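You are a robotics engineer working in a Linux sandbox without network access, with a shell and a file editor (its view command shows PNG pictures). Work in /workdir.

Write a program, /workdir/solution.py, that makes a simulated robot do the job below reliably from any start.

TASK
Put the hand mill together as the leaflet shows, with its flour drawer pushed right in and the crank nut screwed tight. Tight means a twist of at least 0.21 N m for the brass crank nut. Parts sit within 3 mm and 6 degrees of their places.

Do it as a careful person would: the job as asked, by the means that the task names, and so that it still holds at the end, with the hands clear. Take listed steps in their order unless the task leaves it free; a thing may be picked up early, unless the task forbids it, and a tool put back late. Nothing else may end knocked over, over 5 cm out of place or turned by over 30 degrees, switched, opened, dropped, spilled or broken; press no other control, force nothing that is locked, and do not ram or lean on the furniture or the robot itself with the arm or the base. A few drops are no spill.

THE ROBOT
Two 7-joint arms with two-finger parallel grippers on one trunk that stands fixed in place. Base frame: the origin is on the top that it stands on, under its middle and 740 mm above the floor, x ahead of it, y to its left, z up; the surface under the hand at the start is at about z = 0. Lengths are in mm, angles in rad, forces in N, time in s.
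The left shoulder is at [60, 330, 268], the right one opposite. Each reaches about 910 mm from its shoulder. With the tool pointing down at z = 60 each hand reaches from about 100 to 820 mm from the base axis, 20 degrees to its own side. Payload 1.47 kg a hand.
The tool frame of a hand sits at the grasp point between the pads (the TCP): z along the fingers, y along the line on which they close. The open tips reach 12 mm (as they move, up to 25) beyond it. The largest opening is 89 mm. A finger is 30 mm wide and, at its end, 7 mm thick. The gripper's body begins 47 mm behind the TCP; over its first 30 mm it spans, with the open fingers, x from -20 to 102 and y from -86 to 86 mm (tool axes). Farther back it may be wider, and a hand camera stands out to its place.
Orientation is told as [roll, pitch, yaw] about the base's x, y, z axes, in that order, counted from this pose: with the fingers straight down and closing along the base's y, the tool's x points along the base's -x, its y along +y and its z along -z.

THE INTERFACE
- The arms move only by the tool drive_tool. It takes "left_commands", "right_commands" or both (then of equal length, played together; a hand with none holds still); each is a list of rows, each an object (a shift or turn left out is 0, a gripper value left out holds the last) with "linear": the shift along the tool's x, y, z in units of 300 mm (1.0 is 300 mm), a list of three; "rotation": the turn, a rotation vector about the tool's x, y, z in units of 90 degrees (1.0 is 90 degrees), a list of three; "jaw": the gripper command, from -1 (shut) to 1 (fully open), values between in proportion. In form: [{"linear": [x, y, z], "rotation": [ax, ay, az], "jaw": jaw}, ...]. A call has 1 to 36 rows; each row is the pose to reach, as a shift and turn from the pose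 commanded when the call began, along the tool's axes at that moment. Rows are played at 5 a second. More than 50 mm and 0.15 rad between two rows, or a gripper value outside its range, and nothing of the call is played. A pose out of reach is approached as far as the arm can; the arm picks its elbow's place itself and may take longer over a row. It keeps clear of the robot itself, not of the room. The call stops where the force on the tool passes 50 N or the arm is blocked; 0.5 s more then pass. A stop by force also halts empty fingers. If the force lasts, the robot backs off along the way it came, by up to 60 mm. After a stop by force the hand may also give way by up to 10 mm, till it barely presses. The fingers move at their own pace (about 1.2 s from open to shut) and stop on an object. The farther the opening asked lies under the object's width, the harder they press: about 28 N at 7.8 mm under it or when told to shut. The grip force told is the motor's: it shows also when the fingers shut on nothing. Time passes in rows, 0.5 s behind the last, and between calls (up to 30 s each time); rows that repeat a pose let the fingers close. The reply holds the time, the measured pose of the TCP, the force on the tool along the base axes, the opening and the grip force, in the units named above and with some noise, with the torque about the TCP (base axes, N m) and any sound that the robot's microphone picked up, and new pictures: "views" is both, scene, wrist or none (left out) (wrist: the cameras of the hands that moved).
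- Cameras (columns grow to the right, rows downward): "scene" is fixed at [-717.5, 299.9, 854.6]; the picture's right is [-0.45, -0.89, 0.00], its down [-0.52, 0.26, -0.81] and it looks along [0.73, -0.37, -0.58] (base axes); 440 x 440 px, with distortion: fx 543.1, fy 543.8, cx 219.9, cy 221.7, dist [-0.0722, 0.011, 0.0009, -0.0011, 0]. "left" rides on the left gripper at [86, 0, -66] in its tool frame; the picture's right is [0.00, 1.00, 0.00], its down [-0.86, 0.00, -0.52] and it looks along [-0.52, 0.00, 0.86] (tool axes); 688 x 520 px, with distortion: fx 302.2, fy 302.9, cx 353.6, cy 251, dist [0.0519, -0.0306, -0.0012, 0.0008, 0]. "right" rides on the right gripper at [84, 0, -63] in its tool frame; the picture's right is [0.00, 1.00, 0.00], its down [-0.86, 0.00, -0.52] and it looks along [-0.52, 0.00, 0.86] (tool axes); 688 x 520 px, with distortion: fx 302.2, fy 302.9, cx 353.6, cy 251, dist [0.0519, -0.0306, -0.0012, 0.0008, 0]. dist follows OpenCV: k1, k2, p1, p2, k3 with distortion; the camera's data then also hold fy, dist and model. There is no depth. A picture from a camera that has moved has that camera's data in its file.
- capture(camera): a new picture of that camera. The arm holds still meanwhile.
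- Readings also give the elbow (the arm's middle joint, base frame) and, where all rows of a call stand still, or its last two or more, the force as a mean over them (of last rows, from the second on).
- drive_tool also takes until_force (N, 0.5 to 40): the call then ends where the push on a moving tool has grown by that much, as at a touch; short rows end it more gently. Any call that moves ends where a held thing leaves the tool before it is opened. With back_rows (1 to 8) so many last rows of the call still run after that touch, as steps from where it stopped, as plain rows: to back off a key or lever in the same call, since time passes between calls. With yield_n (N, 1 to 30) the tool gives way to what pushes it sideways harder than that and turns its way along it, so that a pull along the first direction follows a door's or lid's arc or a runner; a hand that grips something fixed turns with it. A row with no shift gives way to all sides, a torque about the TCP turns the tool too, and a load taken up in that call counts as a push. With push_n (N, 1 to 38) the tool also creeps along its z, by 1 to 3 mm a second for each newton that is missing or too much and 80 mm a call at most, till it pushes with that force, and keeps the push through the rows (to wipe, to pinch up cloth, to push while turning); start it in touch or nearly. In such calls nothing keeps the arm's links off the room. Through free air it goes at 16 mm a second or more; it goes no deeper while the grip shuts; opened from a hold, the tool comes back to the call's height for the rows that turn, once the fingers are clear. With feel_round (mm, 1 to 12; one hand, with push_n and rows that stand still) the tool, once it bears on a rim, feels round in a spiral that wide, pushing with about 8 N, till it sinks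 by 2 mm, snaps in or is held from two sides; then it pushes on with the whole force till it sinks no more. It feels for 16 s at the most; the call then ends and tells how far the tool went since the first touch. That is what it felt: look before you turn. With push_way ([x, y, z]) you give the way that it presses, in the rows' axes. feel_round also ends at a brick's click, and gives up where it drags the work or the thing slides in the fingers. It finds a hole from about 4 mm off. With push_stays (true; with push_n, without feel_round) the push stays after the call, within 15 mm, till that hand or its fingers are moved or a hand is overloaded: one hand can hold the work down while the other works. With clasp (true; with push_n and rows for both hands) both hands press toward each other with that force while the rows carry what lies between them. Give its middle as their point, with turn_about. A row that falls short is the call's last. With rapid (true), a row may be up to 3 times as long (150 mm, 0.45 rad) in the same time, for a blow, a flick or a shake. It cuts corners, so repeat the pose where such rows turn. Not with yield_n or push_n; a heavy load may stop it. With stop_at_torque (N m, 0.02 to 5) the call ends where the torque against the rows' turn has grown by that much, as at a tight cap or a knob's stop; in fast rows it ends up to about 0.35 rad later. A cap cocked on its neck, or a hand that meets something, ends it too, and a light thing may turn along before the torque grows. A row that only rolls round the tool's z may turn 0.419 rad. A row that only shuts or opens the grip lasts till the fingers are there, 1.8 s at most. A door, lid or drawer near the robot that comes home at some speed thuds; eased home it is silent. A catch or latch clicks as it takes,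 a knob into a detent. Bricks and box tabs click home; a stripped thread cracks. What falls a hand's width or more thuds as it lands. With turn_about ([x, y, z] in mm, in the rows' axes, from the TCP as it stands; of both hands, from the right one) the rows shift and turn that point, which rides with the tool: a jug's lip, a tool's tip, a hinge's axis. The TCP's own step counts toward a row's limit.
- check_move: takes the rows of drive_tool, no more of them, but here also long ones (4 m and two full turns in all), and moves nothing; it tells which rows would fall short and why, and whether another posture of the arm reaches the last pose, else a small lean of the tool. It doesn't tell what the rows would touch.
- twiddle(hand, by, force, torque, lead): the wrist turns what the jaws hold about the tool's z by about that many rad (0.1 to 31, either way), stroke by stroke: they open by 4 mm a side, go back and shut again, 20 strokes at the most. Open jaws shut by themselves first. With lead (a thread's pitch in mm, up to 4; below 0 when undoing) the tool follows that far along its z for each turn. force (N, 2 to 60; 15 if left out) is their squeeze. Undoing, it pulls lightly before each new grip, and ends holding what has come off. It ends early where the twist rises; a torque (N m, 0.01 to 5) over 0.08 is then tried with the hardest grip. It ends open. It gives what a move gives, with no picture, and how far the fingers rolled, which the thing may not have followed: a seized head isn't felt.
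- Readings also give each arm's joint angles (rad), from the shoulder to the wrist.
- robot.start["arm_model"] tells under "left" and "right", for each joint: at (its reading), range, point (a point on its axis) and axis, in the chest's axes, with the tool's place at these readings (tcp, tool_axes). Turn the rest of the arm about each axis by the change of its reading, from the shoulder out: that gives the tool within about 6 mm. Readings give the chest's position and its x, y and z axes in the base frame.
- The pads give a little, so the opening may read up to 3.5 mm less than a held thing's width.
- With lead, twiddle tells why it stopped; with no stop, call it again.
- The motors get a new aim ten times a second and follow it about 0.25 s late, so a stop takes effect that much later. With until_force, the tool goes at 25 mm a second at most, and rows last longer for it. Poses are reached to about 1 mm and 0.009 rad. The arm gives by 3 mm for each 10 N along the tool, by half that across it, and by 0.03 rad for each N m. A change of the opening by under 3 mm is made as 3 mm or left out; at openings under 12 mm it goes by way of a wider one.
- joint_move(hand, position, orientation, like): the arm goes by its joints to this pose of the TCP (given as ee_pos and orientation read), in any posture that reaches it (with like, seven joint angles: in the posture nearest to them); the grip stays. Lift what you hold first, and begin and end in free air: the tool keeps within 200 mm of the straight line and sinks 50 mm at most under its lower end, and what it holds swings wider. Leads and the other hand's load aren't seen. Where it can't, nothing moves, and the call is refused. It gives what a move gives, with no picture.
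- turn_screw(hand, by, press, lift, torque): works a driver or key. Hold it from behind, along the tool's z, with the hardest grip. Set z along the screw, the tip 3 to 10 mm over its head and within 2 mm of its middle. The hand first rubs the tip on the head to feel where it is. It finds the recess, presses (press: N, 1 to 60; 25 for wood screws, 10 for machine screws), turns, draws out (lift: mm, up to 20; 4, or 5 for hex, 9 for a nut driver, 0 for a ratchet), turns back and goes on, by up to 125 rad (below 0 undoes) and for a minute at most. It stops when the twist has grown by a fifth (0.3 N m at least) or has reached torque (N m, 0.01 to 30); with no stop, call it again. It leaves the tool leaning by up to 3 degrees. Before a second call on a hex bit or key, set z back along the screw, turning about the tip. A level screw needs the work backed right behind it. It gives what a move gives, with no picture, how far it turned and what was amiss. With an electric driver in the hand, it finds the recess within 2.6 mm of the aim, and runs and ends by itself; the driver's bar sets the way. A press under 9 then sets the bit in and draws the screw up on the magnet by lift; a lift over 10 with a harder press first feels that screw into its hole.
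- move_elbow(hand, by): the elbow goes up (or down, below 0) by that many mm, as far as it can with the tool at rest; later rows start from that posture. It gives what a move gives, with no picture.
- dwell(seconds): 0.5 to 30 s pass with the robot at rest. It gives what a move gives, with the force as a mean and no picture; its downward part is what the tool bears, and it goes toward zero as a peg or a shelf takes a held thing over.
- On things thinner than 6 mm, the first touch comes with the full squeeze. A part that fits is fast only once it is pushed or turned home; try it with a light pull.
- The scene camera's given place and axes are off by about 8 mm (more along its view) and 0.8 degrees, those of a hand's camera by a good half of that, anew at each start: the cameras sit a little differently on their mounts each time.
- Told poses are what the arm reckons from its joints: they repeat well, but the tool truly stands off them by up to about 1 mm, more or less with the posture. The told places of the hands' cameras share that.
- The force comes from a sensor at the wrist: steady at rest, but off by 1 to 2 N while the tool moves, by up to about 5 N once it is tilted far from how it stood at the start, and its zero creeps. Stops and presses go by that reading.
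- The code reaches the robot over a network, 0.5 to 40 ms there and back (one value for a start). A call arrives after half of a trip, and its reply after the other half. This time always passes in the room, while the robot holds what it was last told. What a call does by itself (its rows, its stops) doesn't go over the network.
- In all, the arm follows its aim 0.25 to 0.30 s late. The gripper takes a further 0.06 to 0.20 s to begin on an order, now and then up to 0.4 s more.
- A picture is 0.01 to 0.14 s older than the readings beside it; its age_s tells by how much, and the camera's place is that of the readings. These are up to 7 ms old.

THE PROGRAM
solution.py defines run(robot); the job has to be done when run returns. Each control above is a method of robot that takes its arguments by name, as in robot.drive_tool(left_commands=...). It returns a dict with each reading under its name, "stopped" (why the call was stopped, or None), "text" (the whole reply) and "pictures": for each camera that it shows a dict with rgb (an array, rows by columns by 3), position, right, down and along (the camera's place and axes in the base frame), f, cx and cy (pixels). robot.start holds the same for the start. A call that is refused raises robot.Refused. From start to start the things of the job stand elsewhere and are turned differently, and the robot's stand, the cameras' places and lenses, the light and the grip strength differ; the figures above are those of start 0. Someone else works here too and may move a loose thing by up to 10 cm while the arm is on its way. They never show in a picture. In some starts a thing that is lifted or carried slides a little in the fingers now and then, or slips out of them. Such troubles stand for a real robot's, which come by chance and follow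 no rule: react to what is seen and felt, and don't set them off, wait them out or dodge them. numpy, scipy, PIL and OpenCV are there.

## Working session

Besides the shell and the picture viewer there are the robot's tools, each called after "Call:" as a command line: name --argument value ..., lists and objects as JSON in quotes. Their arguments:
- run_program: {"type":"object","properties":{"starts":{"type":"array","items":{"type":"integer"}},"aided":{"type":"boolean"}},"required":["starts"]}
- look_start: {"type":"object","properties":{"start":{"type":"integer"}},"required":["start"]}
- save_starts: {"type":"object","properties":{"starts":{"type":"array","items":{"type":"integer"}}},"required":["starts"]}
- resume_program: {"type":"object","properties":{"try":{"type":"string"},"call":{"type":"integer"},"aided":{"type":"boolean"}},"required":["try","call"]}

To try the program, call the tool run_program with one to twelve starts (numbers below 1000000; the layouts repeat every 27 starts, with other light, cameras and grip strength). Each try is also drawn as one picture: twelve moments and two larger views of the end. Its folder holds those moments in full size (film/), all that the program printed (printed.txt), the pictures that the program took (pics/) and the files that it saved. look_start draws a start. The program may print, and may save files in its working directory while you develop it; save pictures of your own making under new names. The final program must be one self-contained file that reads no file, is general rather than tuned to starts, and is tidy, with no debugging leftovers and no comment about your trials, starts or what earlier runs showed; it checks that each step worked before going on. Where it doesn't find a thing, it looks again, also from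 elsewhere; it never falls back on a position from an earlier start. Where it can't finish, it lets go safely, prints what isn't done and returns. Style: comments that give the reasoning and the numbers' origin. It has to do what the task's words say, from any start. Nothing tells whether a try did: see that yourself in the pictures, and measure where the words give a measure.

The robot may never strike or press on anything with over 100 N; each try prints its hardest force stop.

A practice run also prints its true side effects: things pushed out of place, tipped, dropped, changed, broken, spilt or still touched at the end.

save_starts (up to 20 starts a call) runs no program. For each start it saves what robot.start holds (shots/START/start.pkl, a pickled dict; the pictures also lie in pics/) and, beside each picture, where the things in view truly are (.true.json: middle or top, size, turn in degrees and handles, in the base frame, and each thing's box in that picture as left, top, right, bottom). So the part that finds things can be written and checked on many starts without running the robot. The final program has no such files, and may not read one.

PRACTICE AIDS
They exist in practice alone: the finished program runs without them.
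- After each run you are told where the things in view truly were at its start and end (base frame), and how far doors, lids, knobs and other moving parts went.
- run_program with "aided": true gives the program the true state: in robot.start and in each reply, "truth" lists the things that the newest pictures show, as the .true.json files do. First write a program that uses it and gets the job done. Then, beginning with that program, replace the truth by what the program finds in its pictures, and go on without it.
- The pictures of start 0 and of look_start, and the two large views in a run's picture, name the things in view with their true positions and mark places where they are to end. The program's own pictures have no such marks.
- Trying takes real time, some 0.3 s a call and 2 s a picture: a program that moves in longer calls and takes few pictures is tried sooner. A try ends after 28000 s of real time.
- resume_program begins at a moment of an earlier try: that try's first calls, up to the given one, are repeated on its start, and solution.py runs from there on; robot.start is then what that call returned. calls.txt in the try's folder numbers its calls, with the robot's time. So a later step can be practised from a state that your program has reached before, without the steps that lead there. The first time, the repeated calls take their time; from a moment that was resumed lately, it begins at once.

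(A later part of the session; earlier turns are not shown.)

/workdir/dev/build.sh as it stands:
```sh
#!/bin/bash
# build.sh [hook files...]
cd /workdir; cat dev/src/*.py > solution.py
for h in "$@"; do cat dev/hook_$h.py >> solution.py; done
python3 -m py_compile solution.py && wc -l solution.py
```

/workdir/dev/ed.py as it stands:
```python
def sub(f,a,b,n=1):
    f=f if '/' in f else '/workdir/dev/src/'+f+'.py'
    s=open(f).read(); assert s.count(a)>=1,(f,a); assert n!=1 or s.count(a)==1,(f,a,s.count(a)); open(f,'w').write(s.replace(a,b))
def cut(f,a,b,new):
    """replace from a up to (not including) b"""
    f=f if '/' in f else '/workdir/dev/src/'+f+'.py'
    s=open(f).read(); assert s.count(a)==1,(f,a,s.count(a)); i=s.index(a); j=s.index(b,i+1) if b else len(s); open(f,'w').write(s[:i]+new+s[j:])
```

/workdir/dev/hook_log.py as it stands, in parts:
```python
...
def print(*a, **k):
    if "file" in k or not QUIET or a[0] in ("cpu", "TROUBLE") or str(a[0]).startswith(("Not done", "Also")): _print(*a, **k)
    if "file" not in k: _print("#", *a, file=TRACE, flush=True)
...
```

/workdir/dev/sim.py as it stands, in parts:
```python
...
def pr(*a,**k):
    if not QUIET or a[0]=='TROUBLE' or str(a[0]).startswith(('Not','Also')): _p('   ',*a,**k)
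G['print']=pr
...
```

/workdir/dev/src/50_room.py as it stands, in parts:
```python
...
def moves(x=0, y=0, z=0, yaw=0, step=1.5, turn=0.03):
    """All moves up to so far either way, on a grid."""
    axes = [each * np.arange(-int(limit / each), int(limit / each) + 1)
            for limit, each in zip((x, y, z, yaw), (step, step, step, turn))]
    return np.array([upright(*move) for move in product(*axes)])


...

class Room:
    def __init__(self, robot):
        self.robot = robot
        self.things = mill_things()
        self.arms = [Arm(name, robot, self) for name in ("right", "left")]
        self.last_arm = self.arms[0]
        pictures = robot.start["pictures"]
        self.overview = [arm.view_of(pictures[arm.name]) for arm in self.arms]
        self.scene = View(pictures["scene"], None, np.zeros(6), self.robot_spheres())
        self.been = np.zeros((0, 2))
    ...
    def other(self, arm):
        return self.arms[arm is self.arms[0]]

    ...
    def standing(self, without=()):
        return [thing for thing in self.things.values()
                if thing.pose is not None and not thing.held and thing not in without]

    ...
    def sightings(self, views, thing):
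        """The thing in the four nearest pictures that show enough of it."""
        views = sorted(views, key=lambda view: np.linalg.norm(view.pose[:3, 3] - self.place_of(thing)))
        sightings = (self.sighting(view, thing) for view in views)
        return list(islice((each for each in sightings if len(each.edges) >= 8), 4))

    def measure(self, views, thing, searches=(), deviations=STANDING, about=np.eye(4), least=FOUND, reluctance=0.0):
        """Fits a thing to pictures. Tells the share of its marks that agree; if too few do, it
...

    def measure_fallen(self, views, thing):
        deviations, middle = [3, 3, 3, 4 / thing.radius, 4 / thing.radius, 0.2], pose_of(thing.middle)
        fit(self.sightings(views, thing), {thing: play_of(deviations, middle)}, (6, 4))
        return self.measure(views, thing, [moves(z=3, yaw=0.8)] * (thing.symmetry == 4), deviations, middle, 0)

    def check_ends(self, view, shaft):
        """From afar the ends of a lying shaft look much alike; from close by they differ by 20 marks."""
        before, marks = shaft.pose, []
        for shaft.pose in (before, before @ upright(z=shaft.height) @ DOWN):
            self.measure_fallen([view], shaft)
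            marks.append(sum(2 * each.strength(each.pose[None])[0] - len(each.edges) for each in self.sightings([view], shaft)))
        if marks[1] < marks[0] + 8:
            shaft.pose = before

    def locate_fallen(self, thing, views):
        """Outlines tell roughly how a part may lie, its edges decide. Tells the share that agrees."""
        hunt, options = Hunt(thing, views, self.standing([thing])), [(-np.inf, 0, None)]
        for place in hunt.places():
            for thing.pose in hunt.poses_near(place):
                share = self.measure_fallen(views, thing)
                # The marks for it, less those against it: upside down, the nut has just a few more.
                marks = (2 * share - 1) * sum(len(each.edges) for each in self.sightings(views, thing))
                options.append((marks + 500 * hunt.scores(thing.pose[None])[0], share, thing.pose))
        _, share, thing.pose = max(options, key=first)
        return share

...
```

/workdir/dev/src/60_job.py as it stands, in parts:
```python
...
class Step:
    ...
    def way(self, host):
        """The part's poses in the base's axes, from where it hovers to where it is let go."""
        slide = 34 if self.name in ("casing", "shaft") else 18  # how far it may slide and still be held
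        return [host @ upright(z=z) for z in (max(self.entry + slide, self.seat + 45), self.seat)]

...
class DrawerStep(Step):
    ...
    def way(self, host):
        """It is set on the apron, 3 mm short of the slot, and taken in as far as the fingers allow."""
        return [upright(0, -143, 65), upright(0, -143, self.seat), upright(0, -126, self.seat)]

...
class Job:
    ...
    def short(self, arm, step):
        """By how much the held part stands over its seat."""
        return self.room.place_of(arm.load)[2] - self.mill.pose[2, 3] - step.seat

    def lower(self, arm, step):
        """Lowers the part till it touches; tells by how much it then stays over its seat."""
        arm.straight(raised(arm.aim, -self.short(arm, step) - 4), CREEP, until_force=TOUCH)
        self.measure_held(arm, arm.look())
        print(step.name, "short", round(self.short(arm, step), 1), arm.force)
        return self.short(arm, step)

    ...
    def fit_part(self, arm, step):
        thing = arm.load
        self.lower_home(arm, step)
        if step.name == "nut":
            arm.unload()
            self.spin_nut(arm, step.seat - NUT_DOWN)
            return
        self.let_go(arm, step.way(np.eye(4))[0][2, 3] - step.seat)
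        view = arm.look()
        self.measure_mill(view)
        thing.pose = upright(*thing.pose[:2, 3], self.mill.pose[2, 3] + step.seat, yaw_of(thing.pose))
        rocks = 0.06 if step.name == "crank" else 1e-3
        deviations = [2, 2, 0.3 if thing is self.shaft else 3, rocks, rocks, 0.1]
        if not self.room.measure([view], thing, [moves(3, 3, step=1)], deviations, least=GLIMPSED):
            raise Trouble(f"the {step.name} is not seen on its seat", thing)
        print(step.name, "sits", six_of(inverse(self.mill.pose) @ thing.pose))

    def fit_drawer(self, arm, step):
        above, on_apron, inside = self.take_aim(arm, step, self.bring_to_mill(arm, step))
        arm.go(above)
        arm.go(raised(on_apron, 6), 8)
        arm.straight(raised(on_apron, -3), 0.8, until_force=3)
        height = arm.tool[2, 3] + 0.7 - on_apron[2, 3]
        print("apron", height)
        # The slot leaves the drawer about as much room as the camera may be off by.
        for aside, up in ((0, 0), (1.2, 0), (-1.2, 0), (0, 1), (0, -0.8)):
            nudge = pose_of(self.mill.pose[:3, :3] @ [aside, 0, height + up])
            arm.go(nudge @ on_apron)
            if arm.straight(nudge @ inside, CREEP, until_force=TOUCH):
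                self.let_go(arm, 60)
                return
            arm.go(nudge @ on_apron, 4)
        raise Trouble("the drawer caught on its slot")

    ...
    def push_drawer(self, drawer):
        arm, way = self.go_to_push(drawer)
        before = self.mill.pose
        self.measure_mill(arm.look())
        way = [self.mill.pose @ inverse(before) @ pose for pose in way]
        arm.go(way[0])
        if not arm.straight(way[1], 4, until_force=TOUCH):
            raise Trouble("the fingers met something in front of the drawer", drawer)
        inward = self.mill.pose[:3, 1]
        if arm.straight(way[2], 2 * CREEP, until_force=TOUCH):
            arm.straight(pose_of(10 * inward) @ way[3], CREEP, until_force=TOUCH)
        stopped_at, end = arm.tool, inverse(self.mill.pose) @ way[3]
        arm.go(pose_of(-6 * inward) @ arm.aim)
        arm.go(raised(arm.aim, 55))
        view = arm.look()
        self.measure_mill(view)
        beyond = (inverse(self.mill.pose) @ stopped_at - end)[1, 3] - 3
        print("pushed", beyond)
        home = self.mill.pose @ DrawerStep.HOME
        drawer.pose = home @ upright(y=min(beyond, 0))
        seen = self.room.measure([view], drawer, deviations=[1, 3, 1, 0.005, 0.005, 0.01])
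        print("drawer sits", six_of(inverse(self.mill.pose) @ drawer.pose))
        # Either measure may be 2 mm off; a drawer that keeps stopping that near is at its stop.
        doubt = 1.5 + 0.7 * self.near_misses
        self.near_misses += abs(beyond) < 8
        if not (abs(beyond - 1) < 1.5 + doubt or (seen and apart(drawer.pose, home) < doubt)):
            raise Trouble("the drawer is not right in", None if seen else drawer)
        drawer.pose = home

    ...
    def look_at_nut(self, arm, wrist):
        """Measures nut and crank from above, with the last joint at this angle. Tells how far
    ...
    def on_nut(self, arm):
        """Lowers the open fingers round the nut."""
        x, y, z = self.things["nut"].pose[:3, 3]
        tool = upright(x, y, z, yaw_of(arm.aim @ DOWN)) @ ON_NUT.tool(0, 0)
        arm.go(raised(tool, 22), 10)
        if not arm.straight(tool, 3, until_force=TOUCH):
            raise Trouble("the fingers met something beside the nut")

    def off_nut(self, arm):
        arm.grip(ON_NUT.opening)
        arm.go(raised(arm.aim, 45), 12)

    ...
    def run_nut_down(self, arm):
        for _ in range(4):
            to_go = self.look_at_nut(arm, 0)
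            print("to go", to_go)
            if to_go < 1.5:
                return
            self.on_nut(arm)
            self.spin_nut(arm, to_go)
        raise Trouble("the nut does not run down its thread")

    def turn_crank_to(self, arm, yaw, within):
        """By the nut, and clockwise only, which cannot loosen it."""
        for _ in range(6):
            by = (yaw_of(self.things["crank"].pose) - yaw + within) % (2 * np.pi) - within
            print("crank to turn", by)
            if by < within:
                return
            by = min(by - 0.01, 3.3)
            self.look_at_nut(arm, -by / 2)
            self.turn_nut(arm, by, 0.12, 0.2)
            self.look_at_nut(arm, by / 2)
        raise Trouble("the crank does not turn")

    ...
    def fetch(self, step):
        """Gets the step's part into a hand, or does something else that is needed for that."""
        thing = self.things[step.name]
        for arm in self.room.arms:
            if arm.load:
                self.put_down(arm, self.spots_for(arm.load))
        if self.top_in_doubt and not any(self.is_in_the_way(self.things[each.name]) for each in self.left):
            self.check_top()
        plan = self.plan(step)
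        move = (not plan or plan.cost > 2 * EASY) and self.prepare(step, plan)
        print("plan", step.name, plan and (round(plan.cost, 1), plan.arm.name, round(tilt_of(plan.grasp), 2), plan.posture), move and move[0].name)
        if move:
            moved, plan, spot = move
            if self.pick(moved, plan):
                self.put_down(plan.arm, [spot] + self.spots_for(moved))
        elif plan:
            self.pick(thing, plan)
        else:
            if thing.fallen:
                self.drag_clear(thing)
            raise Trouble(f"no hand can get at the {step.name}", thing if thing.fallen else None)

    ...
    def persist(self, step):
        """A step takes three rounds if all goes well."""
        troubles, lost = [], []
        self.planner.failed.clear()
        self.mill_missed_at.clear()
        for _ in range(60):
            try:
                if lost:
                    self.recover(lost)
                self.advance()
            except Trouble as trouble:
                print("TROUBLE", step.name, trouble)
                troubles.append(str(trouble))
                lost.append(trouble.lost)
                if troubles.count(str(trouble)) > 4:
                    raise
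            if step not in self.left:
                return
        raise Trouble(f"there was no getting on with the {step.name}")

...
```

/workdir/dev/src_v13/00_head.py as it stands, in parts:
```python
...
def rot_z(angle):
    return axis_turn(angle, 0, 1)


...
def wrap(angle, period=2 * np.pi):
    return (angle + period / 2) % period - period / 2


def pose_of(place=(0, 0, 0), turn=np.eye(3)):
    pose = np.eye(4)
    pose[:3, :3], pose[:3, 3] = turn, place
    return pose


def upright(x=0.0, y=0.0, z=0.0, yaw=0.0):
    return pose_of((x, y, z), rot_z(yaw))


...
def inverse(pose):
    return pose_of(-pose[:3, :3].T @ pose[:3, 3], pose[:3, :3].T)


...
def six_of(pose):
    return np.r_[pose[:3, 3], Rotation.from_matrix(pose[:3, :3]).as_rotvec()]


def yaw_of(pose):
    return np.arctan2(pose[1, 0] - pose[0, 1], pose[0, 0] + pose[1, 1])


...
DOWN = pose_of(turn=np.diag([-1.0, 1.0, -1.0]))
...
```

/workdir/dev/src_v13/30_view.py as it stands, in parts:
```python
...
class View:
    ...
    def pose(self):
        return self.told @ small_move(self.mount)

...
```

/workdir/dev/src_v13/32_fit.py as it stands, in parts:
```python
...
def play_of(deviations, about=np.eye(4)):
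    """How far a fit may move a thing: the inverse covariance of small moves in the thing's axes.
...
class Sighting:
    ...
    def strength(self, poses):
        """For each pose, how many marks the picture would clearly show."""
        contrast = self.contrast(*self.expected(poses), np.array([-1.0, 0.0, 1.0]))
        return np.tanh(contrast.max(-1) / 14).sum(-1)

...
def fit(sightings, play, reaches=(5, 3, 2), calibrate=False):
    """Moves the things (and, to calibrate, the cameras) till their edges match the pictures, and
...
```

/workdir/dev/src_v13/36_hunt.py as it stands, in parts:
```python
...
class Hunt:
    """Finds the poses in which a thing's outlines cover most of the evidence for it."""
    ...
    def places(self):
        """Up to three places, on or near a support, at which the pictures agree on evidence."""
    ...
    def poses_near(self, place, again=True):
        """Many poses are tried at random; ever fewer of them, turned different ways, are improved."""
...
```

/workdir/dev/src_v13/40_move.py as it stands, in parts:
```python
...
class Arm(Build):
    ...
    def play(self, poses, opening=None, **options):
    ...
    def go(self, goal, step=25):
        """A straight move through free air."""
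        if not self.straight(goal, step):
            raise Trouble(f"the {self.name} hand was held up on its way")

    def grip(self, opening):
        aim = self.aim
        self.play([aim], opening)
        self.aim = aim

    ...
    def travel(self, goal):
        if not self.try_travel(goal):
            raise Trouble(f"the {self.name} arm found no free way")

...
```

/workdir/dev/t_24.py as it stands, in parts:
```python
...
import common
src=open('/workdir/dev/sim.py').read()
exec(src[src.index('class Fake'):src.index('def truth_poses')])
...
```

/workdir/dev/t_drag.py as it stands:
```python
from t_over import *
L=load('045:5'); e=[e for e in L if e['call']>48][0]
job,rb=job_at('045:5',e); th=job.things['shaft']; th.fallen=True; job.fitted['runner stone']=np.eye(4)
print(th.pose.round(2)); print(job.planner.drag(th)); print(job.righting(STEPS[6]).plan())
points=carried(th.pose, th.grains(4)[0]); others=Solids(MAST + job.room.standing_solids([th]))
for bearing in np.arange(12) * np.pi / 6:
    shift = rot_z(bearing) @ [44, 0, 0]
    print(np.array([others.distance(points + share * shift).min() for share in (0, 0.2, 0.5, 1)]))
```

```bash
cd /workdir/dev; cat > e.py <<'EOF'
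from ed import *
cut('50_room','    def measure_fallen(self','    def locate_fallen','''    def measure_fallen(self, views, thing, searches):
        deviations = [3, 3, 3, 4 / thing.radius, 4 / thing.radius, 0.2]
        if not searches:
            return fit(self.sightings(views, thing), {thing: play_of(deviations, pose_of(thing.middle))}, (6, 4))
        return self.measure(views, thing, searches, deviations, pose_of(thing.middle), 0)

''')
cut('50_room','    def measure_fallen(self','                # The marks for it','''    def check_ends(self, view, shaft):
        """From afar, the ends of a lying shaft look much alike. From close by, the right way round
        has 10 to 50 marks more for it."""
        before, marks = shaft.pose, []
        for shaft.pose in (before, before @ upright(z=shaft.height) @ DOWN):
            self.measure([view], shaft, [moves(1, 1, 10, step=1), moves(z=2, yaw=0.8, step=1)], any_way_up(shaft), pose_of(shaft.middle), 0)
            marks.append(sum(2 * each.strength(each.pose[None])[0] - len(each.edges) for each in self.sightings([view], shaft)))
        if marks[0] >= marks[1]:
            shaft.pose = before

    def locate_fallen(self, thing, views):
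        """Outlines tell roughly how a part may lie, its edges decide. Tells the share that agrees."""
        hunt, options = Hunt(thing, views, self.standing([thing])), [(-np.inf, 0, None)]
        deviations, middle = any_way_up(thing), pose_of(thing.middle)
        for place in hunt.places():
            for thing.pose in hunt.poses_near(place):
                fit(self.sightings(views, thing), {thing: play_of(deviations, middle)}, (6, 4))
                share = self.measure(views, thing, [moves(z=3, yaw=0.8)] * (thing.symmetry == 4), deviations, middle, 0)
''')
sub('50_room','''class Room:
''','''def any_way_up(thing):
    """The deviations that a fit may make for a fallen part, about its middle."""
    return [3, 3, 3, 4 / thing.radius, 4 / thing.radius, 0.2]


class Room:
''')
sub('55_plan','''        for bearing in np.arange(12) * np.pi / 6:
            shift = rot_z(bearing) @ [44, 0, 0]
''','''        for bearing, length in product(np.arange(12) * np.pi / 6, (44, 24)):
            shift = rot_z(bearing) @ [length, 0, 0]
''')
EOF
python3 e.py; ./build.sh log; export OMP_NUM_THREADS=1 OPENBLAS_NUM_THREADS=1; python3 t_drag.py | head -12;  sed -n '/def check_ends/,/def hunt/p' src/50_room.py; cat src/10_kin.py src/34_find.py
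```

```text
3064 solution.py
[[  -0.35   -0.12   -0.93  626.66]
 [   0.94   -0.04   -0.35 -308.87]
 [   0.01   -0.99    0.12    4.19]
 [   0.      0.      0.      1.  ]]
(np.float64(-24.970318112113016), <common.Arm object at 0x7f9f526006e0>, array([-0.14,  0.36,  0.02,  1.92,  0.27,  1.06, -0.8 ]), [array([[   0.87,    0.48,   -0.15,  555.24],
       [   0.5 ,   -0.83,    0.26, -344.26],
       [   0.  ,   -0.3 ,   -0.96,  107.81],
       [   0.  ,    0.  ,    0.  ,    1.  ]]), array([[   0.87,    0.48,   -0.15,  555.24],
       [   0.5 ,   -0.83,    0.26, -344.26],
       [   0.  ,   -0.3 ,   -0.96,   47.81],
       [   0.  ,    0.  ,    0.  ,    1.  ]]), array([[   0.87,    0.48,   -0.15,  576.03],
       [   0.5 ,   -0.83,    0.26, -332.26],
    def check_ends(self, view, shaft):
        """From afar, the ends of a lying shaft look much alike. From close by, the right way round
        has 10 to 50 marks more for it."""
        before, marks = shaft.pose, []
        for shaft.pose in (before, before @ upright(z=shaft.height) @ DOWN):
            self.measure([view], shaft, [moves(1, 1, 10, step=1), moves(z=2, yaw=0.8, step=1)], any_way_up(shaft), pose_of(shaft.middle), 0)
            marks.append(sum(2 * each.strength(each.pose[None])[0] - len(each.edges) for each in self.sightings([view], shaft)))
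        if marks[0] >= marks[1]:
            shaft.pose = before

    def locate_fallen(self, thing, views):
        """Outlines tell roughly how a part may lie, its edges decide. Tells the share that agrees."""
        hunt, options = Hunt(thing, views, self.standing([thing])), [(-np.inf, 0, None)]
        deviations, middle = any_way_up(thing), pose_of(thing.middle)
        for place in hunt.places():
            for thing.pose in hunt.poses_near(place):
                fit(self.sightings(views, thing), {thing: play_of(deviations, middle)}, (6, 4))
                share = self.measure(views, thing, [moves(z=3, yaw=0.8)] * (thing.symmetry == 4), deviations, middle, 0)
                # The marks for it, less those against it: upside down, the nut has just a few more.
                marks = (2 * share - 1) * sum(len(each.edges) for each in self.sightings(views, thing))
                options.append((marks + 500 * hunt.scores(thing.pose[None])[0], share, thing.pose))
        _, share, thing.pose = max(options, key=first)
        return share

    def hunt(self, thing, views):


# ---------------------------------------------------------------------------------------------
# The arms' build
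# ---------------------------------------------------------------------------------------------
# From robot.start["arm_model"] with all joints turned to zero: the arm then points straight up,
# its joints turn about z, y, z, y, z, y, z, and the left arm is the right one's mirror image.
# Joint angles in this file count the right arm's way for both.
UPPER_ARM = np.array([52.5, 0.0, 293.0])
FOREARM = np.array([-77.5, 0.0, 342.5])
WRIST_TO_TCP = np.array([-76.0, 0.0, 246.8])
FLANGE_TO_TOOL = np.diag([-1.0, -1.0, 1.0])
STRETCHED = np.arctan2(52.5, 293.0) + np.arctan2(77.5, 342.5)  # the elbow's angle at full reach


def beads(link, start, end, radius, count):
    """A row of spheres (link, x, y, z, radius) in a link's axes."""
    return [(link, *centre, radius) for centre in np.linspace(start, end, count)]


# The links as spheres, fitted to their outlines in pictures. The housings of elbow and wrist
# are covered on both sides. The pedestal counts as wide as its flange up to 80 mm, as in check_move.
LINKS = np.array(
    beads(0, (0, 0, -243), (0, 0, -208), 63, 2) + beads(0, (0, 0, -160), (0, 0, -85), 52, 3)
    + beads(0, (0, -10, -45), (0, -15, 0), 53, 2)
    + beads(1, (0, 72, 0), (0, 72, 135), 52, 4) + beads(1, (0, 10, 140), (0, 0, 190), 50, 2)
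    + beads(2, (-52, 0, -60), (-45, -55, -45), 50, 2) + beads(2, (0, -60, 0), (0, 0, 0), 50, 2)
    + beads(3, (0, 60, 0), (-77, 60, 100), 48, 3) + beads(3, (-77, 10, 120), (-77, 0, 175), 46, 2)
    + beads(4, (0, 0, -125), (0, 0, -70), 43, 2) + beads(4, (0, -35, -10), (0, 35, -10), 45, 2)
    + beads(5, (-35, 0, 0), (-76, 0, -5), 47, 2) + beads(5, (-76, 0, 40), (-76, 0, 80), 43, 2))

# The mast between the arms, triangulated from pictures: foot, bracket, leaning pole and head.
MAST = [drum(52, 0, 60), block(-105, 68, -32, 32, 60, 122), block(-200, -80, -65, 65, 770, 890),
        (pose_of((-88, 0, 430), rot_y(-0.253)), drum(26, -345, 345)[1])]


def finger_reach(opening):
    """How far the tips stand beyond the TCP: they swing on 55 mm links, 12 when open, 25 at most."""
    return np.sqrt(55.0 ** 2 - (opening / 2 - 8.9) ** 2) - 30.0


def hand_spheres(opening):
    """Fingers, knuckles, body, plug, cable box and camera as (x, y, z, radius) in tool axes."""
    tip, pad = finger_reach(opening), opening / 2
    half = [(x, pad + 3.5, tip - 4, 4) for x in (-11, -4, 4, 11)]
    half += [(x, pad + 6.5, tip - back, 7) for x in (-9, 0, 9) for back in (14, 27, 40)]
    half += [(0, pad + 14, tip - 58, 15), (0, pad + 30, tip - 77, 15), (0, pad / 2 + 40, -80, 14)]
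    half += [(0, 12, -70, 23), (0, 34, -70, 23), (0, 24, -100, 30), (0, 18, -135, 35),
             (0, 42, -165, 14)]
    middle = [(87, 0, -71, 21), (92, 0, -88, 21), (68, 0, -103, 11), (48, 0, -119, 11),
              (-38, 0, -98, 22), (-38, 0, -114, 22)]
    return np.array(half + [(x, -y, z, r) for x, y, z, r in half] + middle, float)


class Build:
    """One arm's kinematics."""

    def __init__(self, name, start):
        model = start["arm_model"][name]
        self.name = name
        self.shoulder = np.add(start["chest position"], model["point"][0])
        self.mirror = np.sign(model["axis"][0][2])
        self.signs = np.array([self.mirror, 1] * 3 + [self.mirror])
        self.low, self.high = np.sort(np.array(model["range"]) * self.signs[:, None], axis=1).T

    def frames(self, q):
        """Origins and axes of the seven links, the last one being the tool's."""
        axes, turn = [], np.eye(3)
        for joint in range(7):
            turn = turn @ (rot_y if joint % 2 else rot_z)(q[..., joint])
            axes.append(turn)
        axes[6] = axes[6] @ FLANGE_TO_TOOL
        shoulder = self.shoulder + 0 * q[..., :3]
        elbow = shoulder + axes[2] @ UPPER_ARM
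        wrist = elbow + axes[3] @ FOREARM
        tcp = wrist + axes[5] @ WRIST_TO_TCP
        return (np.stack([shoulder, shoulder, elbow, elbow, wrist, wrist, tcp], -2),
                np.stack(axes, -3))

    def tool_at(self, q):
        origins, axes = self.frames(q)
        return pose_of(origins[6], axes[6])

    def spheres(self, q, hand):
        """Centres and radii of the links' spheres, followed by those of the hand."""
        origins, axes = self.frames(q)
        link = np.r_[LINKS[:, 0].astype(int), np.full(len(hand), 6)]
        own = np.r_[LINKS[:, 1:4] * [1, self.mirror, 1], hand[:, :3]]
        centres = origins[..., link, :] + np.einsum("...nij,nj->...ni", axes[..., link, :, :], own)
        return centres, np.r_[LINKS[:, 4], hand[:, 3]]

    def postures(self, tool):
        """All postures that reach a pose, for a fine row of angles of the last joint.

        That angle fixes the wrist; its distance from the shoulder fixes the elbow's angle; the
        forearm has to stand square to the sixth axis (two ways); the shoulder follows (two ways).
        """
        q7 = np.linspace(self.low[6], self.high[6], 161)
        link6 = tool[:3, :3] @ FLANGE_TO_TOOL @ rot_z(-q7)
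        x6, z6 = link6[..., 0], link6[..., 2]
        span = tool[:3, 3] - link6 @ WRIST_TO_TCP - self.shoulder
        upper, fore = np.linalg.norm(UPPER_ARM), np.linalg.norm(FOREARM)
        bend = ((span ** 2).sum(1) - upper ** 2 - fore ** 2) / (2 * upper * fore)
        q4 = STRETCHED + np.arccos(np.clip(bend, -1, 1))
        span4 = rot_y(-q4) @ UPPER_ARM + FOREARM
        a, b = (span * z6).sum(1), -(span * x6).sum(1)
        lean = span4[:, 2] / np.hypot(a, b)
        found = []
        for side in (1, -1):
            q6 = wrap(np.arctan2(b, a) + side * np.arccos(np.clip(lean, -1, 1)))
            cos6, sin6 = np.cos(q6)[:, None], np.sin(q6)[:, None]
            z4, x5 = z6 * cos6 - x6 * sin6, z6 * sin6 + x6 * cos6
            x4 = (span - span4[:, 2:] * z4) / span4[:, :1]
            y4 = np.cross(z4, x4)
            q5 = np.arctan2((x5 * y4).sum(1), (x5 * x4).sum(1))
            link3 = np.stack([x4, y4, z4], -1) @ rot_y(-q4)
            for flip in (1, -1):
                q = np.stack([np.arctan2(flip * link3[:, 1, 2], flip * link3[:, 0, 2]),
                              flip * np.arccos(np.clip(link3[:, 2, 2], -1, 1)),
                              np.arctan2(flip * link3[:, 2, 1], -flip * link3[:, 2, 0]),
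                              q4, q5, q6, q7], -1)
                found.append(q[(np.abs(bend) < 1) & (np.abs(lean) < 1)])
        q = np.concatenate(found)
        return q[(self.room_to_limits(q).min(1) > 0.08) & (q[:, 3] > STRETCHED + 0.12)]

    def posture_near(self, q, tool):
        """The posture in which a short straight move from q reaches a pose; q if none does."""
        options = self.postures(tool)
        return options[cdist([q], options).argmin()] if len(options) else q

    def room_to_limits(self, q):
        return np.minimum(q - self.low, self.high - q)

    def strain(self, q):
        """How awkward postures are: joints near their ends, the elbow swung out of the upright
        plane, the wrist bent backward, or the arm near a posture where it loses a direction."""
        ends = (np.maximum(0.45 - self.room_to_limits(q), 0) ** 2).sum(-1)
        swung = 0.25 * q[..., 2] ** 2 + 0.15 * np.minimum(np.abs(q[..., 4]), 2) ** 2
        singular = (np.maximum(0.4 - np.abs(q[..., 5]), 0) ** 2
                    + np.maximum(STRETCHED + 0.5 - q[..., 3], 0) ** 2)
        return 20 * ends + swung + 15 * singular + 2.0 * (q[..., 5] < 0) + 0.02 * q[..., 6] ** 2


# ---------------------------------------------------------------------------------------------
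# Finding: where the pictures show a thing's colours
# ---------------------------------------------------------------------------------------------

def spread_out(items, count):
    return items[np.random.default_rng(0).permutation(len(items))[:count]]


class Chart:
    """A piece of the table, in layers: how well the pictures agree on a material at each place."""

    def __init__(self, views, low, high, cell):
        self.views, self.cell = views, cell
        self.xs, self.ys = (np.arange(a, b, cell) for a, b in zip(low, high))
        self.traces, self.layers = {}, {}

    def trace(self, z):
        """For each picture: the cells of a layer that it shows, their pixels and their weight.
        Near, steep views count most."""
        if z not in self.traces:
            points, self.traces[z] = grid_points(self.xs, self.ys, z), []
            for view in self.views:
                pixels, to_eye = view.project(points), view.pose[:3, 3] - points
                weight = view.shows(points, pixels) * (400 * to_eye[..., 2] / (to_eye ** 2).sum(-1)).clip(0, 2) ** 2
                cells = np.flatnonzero(weight > 0.01)
                columns, rows = np.int32(pixels.reshape(-1, 2)[cells].round().T)
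                self.traces[z].append((np.int32(cells), rows * view.sight.shape[1] + columns,
                                       np.float16(weight.flat[cells])))
        return self.traces[z]

    def layer(self, material, z):
        z = 1.5 * self.cell * round(z / (1.5 * self.cell))
        if (material, z) not in self.layers:
            total, weights = np.zeros((2, len(self.xs) * len(self.ys)), np.float32)
            for view, (cells, pixels, weight) in zip(self.views, self.trace(z)):
                shown = view.likeness(material).ravel()[pixels] / np.float32(255)
                if material == TABLE:
                    # A place through which one picture sees the table is empty; the others may be blocked.
                    total[cells] = np.maximum(total[cells], shown * (weight > 0.03))
                else:
                    total[cells] += shown * weight
                    weights[cells] += weight
            self.layers[material, z] = (total if material == TABLE else total / (0.05 + weights)).reshape(len(self.xs), -1)
        return self.layers[material, z]

    @staticmethod
    def mean_at(layers, cells):
        """For each place, the mean of the layers at so many cells from it."""
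        total = np.zeros_like(layers[0])
        rows, columns = total.shape
        for layer, (i, j) in zip(layers, cells):
            total[max(-i, 0):max(rows - i, 0), max(-j, 0):max(columns - j, 0)] += \
                layer[max(i, 0):max(rows + i, 0), max(j, 0):max(columns + j, 0)]
        return total / len(layers)

    def match(self, points, materials):
        """For each place, from 0 to 1: are the grains' top faces there, with bare table round them?"""
        order = np.argsort(-points[:, 2])
        cells, top = np.unique(np.round(points[order, :2] / self.cell).astype(int), axis=0, return_index=True)
        heights, materials = points[order[top], 2], materials[order[top]]
        score = weights = 0
        for material in np.unique(materials):
            # A small piece of another material tells which way a thing is turned, so it counts extra.
            own = np.flatnonzero(materials == material)
            some, weight = spread_out(own, 60), len(own) ** 0.7
            score += weight * self.mean_at([self.layer(material, z) for z in heights[some]], cells[some])
            weights += weight
        corner = cells.min(0) - 5
        free = np.ones(cells.max(0) - corner + 6, np.uint8)
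        free[tuple((cells - corner).T)] = 0
        filled = cv2.fillConvexPoly(np.ones_like(free), cv2.convexHull((cells - corner)[:, ::-1]), 0)
        gap = cv2.distanceTransform(free, cv2.DIST_L2, 3)
        halo = spread_out(np.argwhere((gap > 1.5) & (gap < 3.5) & (filled > 0)) + corner, 50)
        bare = self.mean_at([self.layer(TABLE, 0)] * len(halo), halo)
        some = spread_out(points, 80)
        empty = self.mean_at([self.layer(TABLE, z) for z in some[:, 2]], np.round(some[:, :2] / self.cell).astype(int))
        return (0.1 + score / weights) * (0.2 + bare) * (1 - empty) ** 3

    def guesses(self, thing, yaws, allowed, count):
        """(score, pose) for where the thing may stand on the table, turned by one of the yaws.
        allowed: a test of places for its middle."""
        points, materials = thing.grains(0.6 * self.cell)
        middle = (points.min(0) + points.max(0)) / 2
        frames = [upright(yaw=yaw) @ upright(*-middle[:2]) for yaw in yaws]
        scores = np.array([self.match(carried(frame, points), materials) for frame in frames])
        places = grid_points(self.xs, self.ys, 0)
        scores *= allowed(places)
        found = []
        for _ in range(count):
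            turn, i, j = np.unravel_index(scores.argmax(), scores.shape)
            found.append((scores[turn, i, j], pose_of(places[i, j]) @ frames[turn]))
            # The next guess has to lie elsewhere, or be turned another way.
            alike = np.abs(wrap(yaws - yaws[turn])) < 0.6
            near = np.linalg.norm(places - places[i, j], axis=-1) < 6 * self.cell
            scores[alike[:, None, None] & near] = 0
        return found
```

```bash
cd /workdir/dev; cat > e.py <<'EOF'
from ed import *
sub('60_job','''        print(step.name, "short", round(self.short(arm, step), 1), arm.force)
''','')
sub('60_job','''        print(step.name, "sits", six_of(inverse(self.mill.pose) @ thing.pose))
''','')
sub('60_job','''        print("apron", height)
''','')
sub('60_job','''        print("pushed", beyond)
''','')
sub('60_job','''        print("drawer sits", six_of(inverse(self.mill.pose) @ drawer.pose))
''','')
sub('60_job','''            print("to go", to_go)
''','')
sub('60_job','''            print("crank to turn", by)
''','')
cut('60_job','''        print("plan", step.name''','''        if move:''','')
sub('60_job','''                print("TROUBLE", step.name, trouble)
''','''                print(f"While fitting the {step.name}: {trouble}.")
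''')
sub('/workdir/dev/hook_log.py','''startswith(("Not done", "Also"))''','''startswith(("Not done", "Also", "While"))''')
sub('/workdir/dev/sim.py','''('Not','Also')''','''('Not','Also','While')''')
EOF
python3 e.py; grep -n "print(" src/*.py; cat >> hook_log.py <<'EOF'
def _spy(name):
    f = getattr(Job, name)
    def g(self, *a, **k):
        r = f(self, *a, **k); print("  spy", name, getattr(a[-1], "name", ""), np.round(r, 1) if isinstance(r, float) else ""); return r
    setattr(Job, name, g)
for _n in ("lower", "look_at_nut"): _spy(_n)
EOF
cat > hook_undo.py <<'EOF'
_tighten = Job.tighten
def _tighten2(self, arm, stop):
    self.the_stop = arm, stop
    _tighten(self, arm, stop)
Job.tighten = _tighten2
_finish = Job.finish_nut
def _finish2(self):
    _finish(self)
    arm, stop = self.the_stop; helper = self.room.other(arm); _, posture, way, bearing = stop
    self.turn_crank_to(arm, bearing - 0.8, 0.2)
    helper.grip(0); helper.travel(posture); helper.go(way[1], 8)
    facing = arm.q[6] + yaw_of(arm.tool @ DOWN) - bearing + 0.4
    self.look_at_nut(arm, wrap(facing - 0.5, np.pi) + 0.5)
    self.on_nut(arm); arm.grip(0); m0 = arm.moment.copy()
    r = arm.play([arm.aim @ upright(yaw=-a) for a in np.linspace(0, 1.0, 36)[1:]], stop_at_torque=0.12)
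    out = [round(float((arm.moment - m0)[2]), 2)]
    for _ in range(40):
        a = arm.aim @ upright(yaw=-0.012); arm.play([a]); arm.aim = a; out.append(round(float((arm.moment - m0)[2]), 2))
    print("TROUBLE", "undo", r["stopped"] and "stop", out)
    self.off_nut(arm); helper.go(way[0], 12); helper.travel(helper.home)
Job.finish_nut = _finish2
EOF
./build.sh log undo
```

```text
src/60_job.py:748:        print(f"Not done: {', '.join(step.name for step in self.left)} ({trouble}).")
src/60_job.py:755:                print(f"Also, {further}.")
src/60_job.py:817:                print(f"While fitting the {step.name}: {trouble}.")
3083 solution.py
```

Call:
run_program --starts '[140,141,142,143]' --aided true

```text
start 140: the program ran to its end; ended at 949 s after 497 calls; force stops 0; side effects: none; picture: runs/046_start140/film.png
truly, at the start (base frame, mm): hand mill base middle [393.0, -355.0, 49.0], turned 53.0 degrees; flour drawer middle [365.0, -145.0, 20.0], turned 141.0 degrees; grey bed stone middle [621.0, -371.0, 12.0], turned 1.0 degrees; beige runner stone middle [223.0, -299.0, 20.0], turned -69.0 degrees; stone casing middle [332.0, 29.0, 33.0], turned 50.0 degrees; mill cover middle [105.0, 110.0, 14.0], turned 9.0 degrees; blue hopper middle [552.0, -268.0, 30.0], turned -43.0 degrees; drive shaft middle [707.0, -301.0, 80.0], turned -59.0 degrees; mill crank middle [258.0, 254.0, 23.0], turned -56.0 degrees; brass crank nut middle [476.0, -176.0, 9.0], turned -67.0 degrees; mill leaflet middle [623.0, 28.0, 133.0], turned -44.0 degrees; shaft holder middle [707.0, -301.0, 20.0], turned -59.0 degrees
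truly, at the end (base frame, mm): hand mill base middle [393.0, -355.0, 49.0], turned 53.0 degrees; flour drawer middle [416.0, -373.0, 35.0], turned 53.0 degrees; stone casing middle [376.0, -342.0, 95.0], turned 9.0 degrees; mill cover middle [377.0, -343.0, 135.0], turned -108.0 degrees; blue hopper middle [377.0, -342.0, 164.0], turned -80.0 degrees; mill crank middle [376.0, -338.0, 251.0], turned 95.0 degrees; brass crank nut middle [376.0, -342.0, 248.0], turned -39.0 degrees
While fitting the cover: the cover slipped out of the fingers.
TROUBLE ->  cover [142. 101.   0.] err [-0. -0. -0.] tilt 0/0 call 175
While fitting the cover: the cover slipped out of the fingers.
TROUBLE ->  cover [133. 104.   0.] err [-1.  0. -0.] tilt 0/0 call 208
TROUBLE undo stop [0.0, -0.02, -0.03, -0.07, -0.14, -0.2, -0.21, -0.22, -0.25, -0.27, -0.28, -0.29, -0.33, -0.34, -0.34, -0.37, -0.38, -0.11, -0.09, -0.1, -0.09, -0.1, -0.11, -0.11, -0.1, -0.1, -0.1, -0.11, -0.1, -0.1, -0.11, -0.1, -0.08, -0.09, -0.1, -0.1, -0.08, -0.08, -0.09, -0.08, -0.09]
cpu 78 calls 497 pics 83 MB 466

start 141: the program ran to its end; ended at 878 s after 469 calls; force stops 0; side effects: none; picture: runs/046_start141/film.png
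truly, at the start (base frame, mm): hand mill base middle [277.0, -346.0, 49.0], turned -159.0 degrees; flour drawer middle [303.0, -78.0, 20.0], turned 94.0 degrees; grey bed stone middle [789.0, -351.0, 12.0], turned -177.0 degrees; beige runner stone middle [398.0, -470.0, 20.0], turned -80.0 degrees; stone casing middle [385.0, 24.0, 33.0], turned -49.0 degrees; mill cover middle [164.0, 27.0, 14.0], turned -33.0 degrees; blue hopper middle [514.0, -146.0, 30.0], turned -40.0 degrees; drive shaft middle [635.0, -407.0, 80.0], turned -42.0 degrees; mill crank middle [141.0, 187.0, 23.0], turned 83.0 degrees; brass crank nut middle [558.0, -246.0, 9.0], turned -10.0 degrees; mill leaflet middle [678.0, -64.0, 133.0], turned -45.0 degrees; shaft holder middle [635.0, -407.0, 20.0], turned -42.0 degrees
truly, at the end (base frame, mm): hand mill base middle [277.0, -346.0, 49.0], turned -159.0 degrees; flour drawer middle [266.0, -318.0, 35.0], turned -159.0 degrees; stone casing middle [284.0, -365.0, 95.0], turned -27.0 degrees; mill cover middle [284.0, -365.0, 135.0], turned -81.0 degrees; blue hopper middle [284.0, -365.0, 164.0], turned -39.0 degrees; drive shaft middle [284.0, -365.0, 182.0], turned 114.0 degrees; mill crank middle [288.0, -363.0, 251.0], turned 24.0 degrees; brass crank nut middle [284.0, -365.0, 248.0], turned 119.0 degrees
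While fitting the drawer: the fingers did not get round the drawer.
TROUBLE ->  drawer [ 285. -143.    0.] err [-1.  1.  0.] tilt 0/0 call 37
While fitting the crank: the crank slipped out of the fingers.
TROUBLE ->  crank [139. 183.   0.] err [-1.  0.  0.] tilt 0/0 call 261
TROUBLE undo stop [0.0, -0.1, -0.1, -0.12, -0.11, -0.09, -0.1, -0.1, -0.1, -0.09, -0.1, -0.13, -0.11, -0.11, -0.11, -0.12, -0.11, -0.1, -0.08, -0.09, -0.12, -0.11, -0.09, -0.08, -0.09, -0.08, -0.09, -0.08, -0.08, -0.11, -0.1, -0.1, -0.08, -0.08, -0.11, -0.1, -0.1, -0.1, -0.11, -0.1, -0.08]
cpu 63 calls 469 pics 80 MB 487

start 142: the program ran to its end; ended at 880 s after 463 calls; force stops 0; side effects: none; picture: runs/046_start142/film.png
truly, at the start (base frame, mm): hand mill base middle [276.0, -149.0, 49.0], turned -31.0 degrees; flour drawer middle [85.0, -83.0, 20.0], turned 108.0 degrees; grey bed stone middle [412.0, -31.0, 12.0], turned 80.0 degrees; beige runner stone middle [384.0, -277.0, 20.0], turned -149.0 degrees; stone casing middle [265.0, 78.0, 33.0], turned -36.0 degrees; mill cover middle [106.0, 116.0, 14.0], turned -11.0 degrees; blue hopper middle [511.0, -124.0, 30.0], turned -144.0 degrees; drive shaft middle [591.0, -355.0, 80.0], turned -74.0 degrees; mill crank middle [279.0, 253.0, 23.0], turned 61.0 degrees; brass crank nut middle [486.0, -276.0, 9.0], turned 56.0 degrees; mill leaflet middle [554.0, 84.0, 133.0], turned -49.0 degrees; shaft holder middle [591.0, -355.0, 20.0], turned -74.0 degrees
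truly, at the end (base frame, mm): hand mill base middle [276.0, -149.0, 49.0], turned -31.0 degrees; flour drawer middle [260.0, -174.0, 35.0], turned -31.0 degrees; beige runner stone middle [285.0, -132.0, 106.0], turned -26.0 degrees; stone casing middle [286.0, -132.0, 95.0], turned -44.0 degrees; mill cover middle [286.0, -131.0, 135.0], turned -19.0 degrees; blue hopper middle [286.0, -132.0, 164.0], turned -173.0 degrees; drive shaft middle [286.0, -132.0, 182.0], turned 66.0 degrees; mill crank middle [288.0, -127.0, 251.0], turned 65.0 degrees; brass crank nut middle [286.0, -131.0, 248.0], turned 162.0 degrees
TROUBLE undo stop [0.0, -0.05, -0.05, -0.05, -0.1, -0.14, -0.12, -0.13, -0.14, -0.11, -0.12, -0.1, -0.14, -0.12, -0.13, -0.1, -0.13, -0.14, -0.11, -0.13, -0.15, -0.12, -0.13, -0.14, -0.13, -0.1, -0.1, -0.1, -0.12, -0.14, -0.1, -0.11, -0.1, -0.11, -0.11, -0.09, -0.11, -0.12, -0.12, -0.09, -0.11]
cpu 64 calls 463 pics 72 MB 466

start 143: the program ran to its end; ended at 1140 s after 627 calls; force stops 0; side effects: none; picture: runs/046_start143/film.png
truly, at the start (base frame, mm): hand mill base middle [471.0, -181.0, 49.0], turned 109.0 degrees; flour drawer middle [163.0, -241.0, 20.0], turned -172.0 degrees; grey bed stone middle [431.0, -416.0, 12.0], turned -93.0 degrees; beige runner stone middle [556.0, -528.0, 20.0], turned -143.0 degrees; stone casing middle [451.0, 192.0, 33.0], turned -14.0 degrees; mill cover middle [228.0, -51.0, 14.0], turned 173.0 degrees; blue hopper middle [306.0, -374.0, 30.0], turned 64.0 degrees; drive shaft middle [648.0, -367.0, 80.0], turned -5.0 degrees; mill crank middle [195.0, 165.0, 23.0], turned -57.0 degrees; brass crank nut middle [529.0, -351.0, 9.0], turned -105.0 degrees; mill leaflet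 middle [664.0, -20.0, 133.0], turned -50.0 degrees; shaft holder middle [648.0, -367.0, 20.0], turned -5.0 degrees
truly, at the end (base frame, mm): hand mill base middle [471.0, -181.0, 49.0], turned 109.0 degrees; mill crank middle [452.0, -182.0, 251.0], turned 112.0 degrees; brass crank nut middle [453.0, -187.0, 248.0], turned 120.0 degrees
While fitting the casing: the casing slipped out of the fingers.
TROUBLE ->  casing [406. 177.   0.] err [1. 0. 0.] tilt 0/0 call 174
While fitting the crank: the crank slipped out of the fingers.
TROUBLE ->  crank [299. 112.   0.] err [0. 0. 0.] tilt 0/0 call 307
While fitting the nut: the nut slipped out of the fingers.
TROUBLE ->  nut [ 565. -322.   18.] err [1. 0. 1.] tilt 179/180 call 365
While fitting the nut: the nut slipped out of the fingers.
TROUBLE ->  nut [ 550. -318.   18.] err [ 1. -0.  1.] tilt 178/180 call 392
TROUBLE undo stop [-0.02, -0.01, -0.11, -0.12, -0.13, -0.11, -0.11, -0.13, -0.11, -0.1, -0.09, -0.1, -0.1, -0.11, -0.09, -0.09, -0.09, -0.09, -0.1, -0.09, -0.1, -0.09, -0.07, -0.09, -0.14, -0.1, -0.09, -0.08, -0.11, -0.1, -0.09, -0.08, -0.1, -0.13, -0.09, -0.08, -0.09, -0.09, -0.11, -0.07, -0.09]
cpu 104 calls 627 pics 113 MB 478
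```

```bash
cd /workdir/runs; for s in 140 141 142 143; do echo == $s; grep -n "stop_at_torque" 046_start$s/trace.txt | sed -E 's/ +/ /g' | cut -c1-290; done
```

```text
== 140
421:375 t=776.1 r play<turn_nut<tighten<_tighten2 35 {'stop_at_torque': 0.3} aim [ 375.3 -342.7 267.2] off [ 0.1 -0.2 0.3] [ 3. -0. -4.] F [-0.9 -0.8 0. ] M [ 0.03 -0.02 0.13] w 29.6 
432:383 t=790.1 r play<turn_nut<tighten<_tighten2 35 {'stop_at_torque': 0.3} aim [ 375.4 -343.3 267.7] off [ 0.5 -0.3 0.4] [ -2. -4. -809.] F [-1.2 0. -0.3] M [-0.04 0.01 0.08] w 28.8 stopped in row 13 (right hand): the torque grew by the amount asked; the commanded pose is now the measure
457:402 t=824.6 r play<turn_nut<turn_crank_to<finish_nut 12 {'stop_at_torque': 0.2} aim [ 375.3 -342.8 267.5] off [ 0.3 -0.6 0.3] [ 4. -5. 4.] F [ 1. -0.2 -0.2] M [ 0.1 -0.07 0.03] w 29.6 
473:412 t=843.0 r play<turn_nut<turn_crank_to<_finish2 28 {'stop_at_torque': 0.2} aim [ 376.2 -343.2 267.5] off [-0.7 -0.4 -0.1] [ 2. -3. -2.] F [ 0. 0.2 -0.2] M [ 0.03 -0.01 0.02] w 29.6 
489:422 t=861.5 r play<turn_nut<turn_crank_to<_finish2 23 {'stop_at_torque': 0.2} aim [ 377. -343.6 268. ] off [-0.4 -0.4 0.4] [ 2. -2. -2.] F [-0.2 -0.2 -0.2] M [ 0.04 -0.06 0.02] w 30.0 
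515:442 t=894.4 r play<_finish2<advance<persist 35 {'stop_at_torque': 0.12} aim [ 376.4 -343.1 267.7] off [ 0.6 -0.6 -0.2] [ -5. -0. 575.] F [ 0.1 -0.2 0.3] M [0.04 0. 0. ] w 29.1 stopped in row 17 (right hand): the torque grew by the amount asked; the commanded pose is now the measured on
== 141
384:335 t=693.1 r play<turn_nut<turn_crank_to<tighten 28 {'stop_at_torque': 0.2} aim [ 284.2 -364.9 268.1] off [ 0.1 -0.2 -0.4] [-3. 1. -2.] F [ 0.1 -1.7 1. ] M [ 0.07 -0.02 0.09] w 30.0 
401:346 t=709.5 r play<turn_nut<turn_crank_to<tighten 13 {'stop_at_torque': 0.2} aim [ 283.9 -366.1 268. ] off [ 0.4 0.3 -0.1] [-7. -2. -3.] F [-0.6 0.7 0.7] M [0.2 0.03 0.04] w 29.2 
424:363 t=741.4 r play<turn_nut<tighten<_tighten2 35 {'stop_at_torque': 0.3} aim [ 283.8 -365.9 268.1] off [0.5 0.5 0.4] [ -2. 5. -171.] F [-1.2 0.4 0.9] M [0.09 0.04 0.05] w 29.2 stopped in row 32 (right hand): the torque grew by the amount asked; the commanded pose is now the measured on
448:381 t=773.9 r play<turn_nut<turn_crank_to<finish_nut 28 {'stop_at_torque': 0.2} aim [ 284.6 -365.3 268. ] off [-0.1 0.5 0. ] [ 0. 4. -4.] F [-0.3 -0.7 0.8] M [-0.05 -0.07 0.02] w 30.0 
464:391 t=787.5 r play<turn_nut<turn_crank_to<finish_nut 6 {'stop_at_torque': 0.2} aim [ 284.5 -365.7 267.9] off [ 0.3 -0.1 -0.3] [-2. -0. 1.] F [-0.1 -0.7 0.8] M [ 0.01 -0.11 0.03] w 29.2 
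480:401 t=805.0 r play<turn_nut<turn_crank_to<_finish2 28 {'stop_at_torque': 0.2} aim [ 284.8 -365.3 267.8] off [ 0.3 0.5 -0.4] [ 0. 2. -2.] F [-0.5 0.2 1.7] M [ 0.12 -0.04 0.01] w 29.2 
503:418 t=830.1 r play<_finish2<advance<persist 35 {'stop_at_torque': 0.12} aim [ 284.1 -365.1 268.1] off [-0.3 -0.5 0.2] [ -2. 5. 799.] F [-0.2 -0.8 0.8] M [ 0.11 -0.01 0.01] w 29.2 stopped in row 9 (right hand): the torque grew by the amount asked; the commanded pose is now the measured 
== 142
362:321 t=668.4 r play<turn_nut<turn_crank_to<tighten 28 {'stop_at_torque': 0.2} aim [ 285.2 -131.1 268.1] off [-0.2 0. 0.7] [ 2. -2. 1.] F [0.3 0.2 0. ] M [-0.08 -0.01 0.03] w 29.2 
378:331 t=686.2 r play<turn_nut<turn_crank_to<tighten 17 {'stop_at_torque': 0.2} aim [ 285. -132.2 268.3] off [-0.1 -0.2 0.1] [ 2. -2. -0.] F [0.4 0.4 0.6] M [-0.05 0.02 0.06] w 28.9 
400:347 t=717.5 r play<turn_nut<tighten<_tighten2 35 {'stop_at_torque': 0.3} aim [ 285.8 -132.4 268. ] off [-0.3 -0.2 0.7] [ 0. 0. -1.] F [-1.2 0. 0.3] M [-0.07 0. 0.16] w 29.2 
416:358 t=742.3 r play<turn_nut<tighten<_tighten2 35 {'stop_at_torque': 0.3} aim [ 285.1 -132.5 268. ] off [ 0.3 -0.9 1.3] [ 3. -2. -49.] F [-0.5 -0.1 0.3] M [-0.04 0.05 0.1 ] w 28.9 stopped in row 35 (right hand): the torque grew by the amount asked; the commanded pose is now the measured
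438:374 t=767.3 r play<turn_nut<turn_crank_to<finish_nut 20 {'stop_at_torque': 0.2} aim [ 285.1 -131.9 268.3] off [ 0.1 -0.1 -0.3] [ 3. -4. -1.] F [0.2 0.4 0.7] M [-0.08 -0.02 0.07] w 30.0 
454:384 t=786.2 r play<turn_nut<turn_crank_to<_finish2 28 {'stop_at_torque': 0.2} aim [ 285.1 -132.3 267.9] off [-0.3 -0.5 0.4] [ 2. 2. -4.] F [0.4 0.8 0.4] M [-0.07 -0.04 0.07] w 29.6 
470:394 t=802.6 r play<turn_nut<turn_crank_to<_finish2 15 {'stop_at_torque': 0.2} aim [ 285.3 -132.7 268.2] off [-0.3 -0.4 0.5] [ 4. -2. -2.] F [0. 0.9 0.5] M [-0.04 -0.01 0.07] w 30.0 
493:411 t=830.0 r play<_finish2<advance<persist 35 {'stop_at_torque': 0.12} aim [ 285.9 -132.8 268. ] off [-0.4 0.5 0.3] [ 4. 1. 572.] F [-0.6 0.1 1.4] M [-0.15 0.05 0.04] w 30.0 stopped in row 16 (right hand): the torque grew by the amount asked; the commanded pose is now the measured one
== 143
527:499 t=970.1 r play<turn_nut<turn_crank_to<tighten 28 {'stop_at_torque': 0.2} aim [ 452.5 -187.3 267.7] off [-0.5 0.1 0.2] [ 4. -0. -4.] F [0.3 0.7 0.4] M [-0.14 -0.05 0.02] w 29.1 
551:517 t=1000.8 r play<turn_nut<tighten<_tighten2 35 {'stop_at_torque': 0.3} aim [ 451.2 -187.1 268. ] off [-0.3 0.1 0.3] [ 3. -2. -4.] F [0. 0.1 0.7] M [-0.04 -0.05 0.09] w 29.1 
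567:528 t=1022.4 r play<turn_nut<tighten<_tighten2 35 {'stop_at_torque': 0.3} aim [ 451.3 -186.6 267.7] off [-0.3 0.4 0.2] [ -0. -2. -211.] F [ 1.2 0.9 -0.3] M [-0.06 0.11 0.04] w 29.1 stopped in row 30 (right hand): the torque grew by the amount asked; the commanded pose is now the measur
589:544 t=1045.9 r play<turn_nut<turn_crank_to<finish_nut 6 {'stop_at_torque': 0.2} aim [ 450.9 -187.6 267.8] off [-0.4 -0.3 -0.1] [ 3. -0. -2.] F [ 0.1 0.8 -0.2] M [-0.11 -0.07 0.02] w 29.1 
605:554 t=1057.2 r play<turn_nut<turn_crank_to<_finish2 5 {'stop_at_torque': 0.2} aim [ 451.2 -187.3 268.1] off [-0.2 -0.5 -0.1] [ 2. 2. -3.] F [0.7 1.5 0. ] M [ 0.01 -0.03 0.04] w 28.8 
634:575 t=1090.0 r play<_finish2<advance<persist 35 {'stop_at_torque': 0.12} aim [ 451.5 -186.6 267.8] off [ 0.2 -0.9 0.1] [ 6. -3. 494.] F [-0.3 0.6 2.5] M [-0.22 0.11 -0.02] w 30.1 stopped in row 19 (right hand): the torque grew by the amount asked; the commanded pose is now the measured
```

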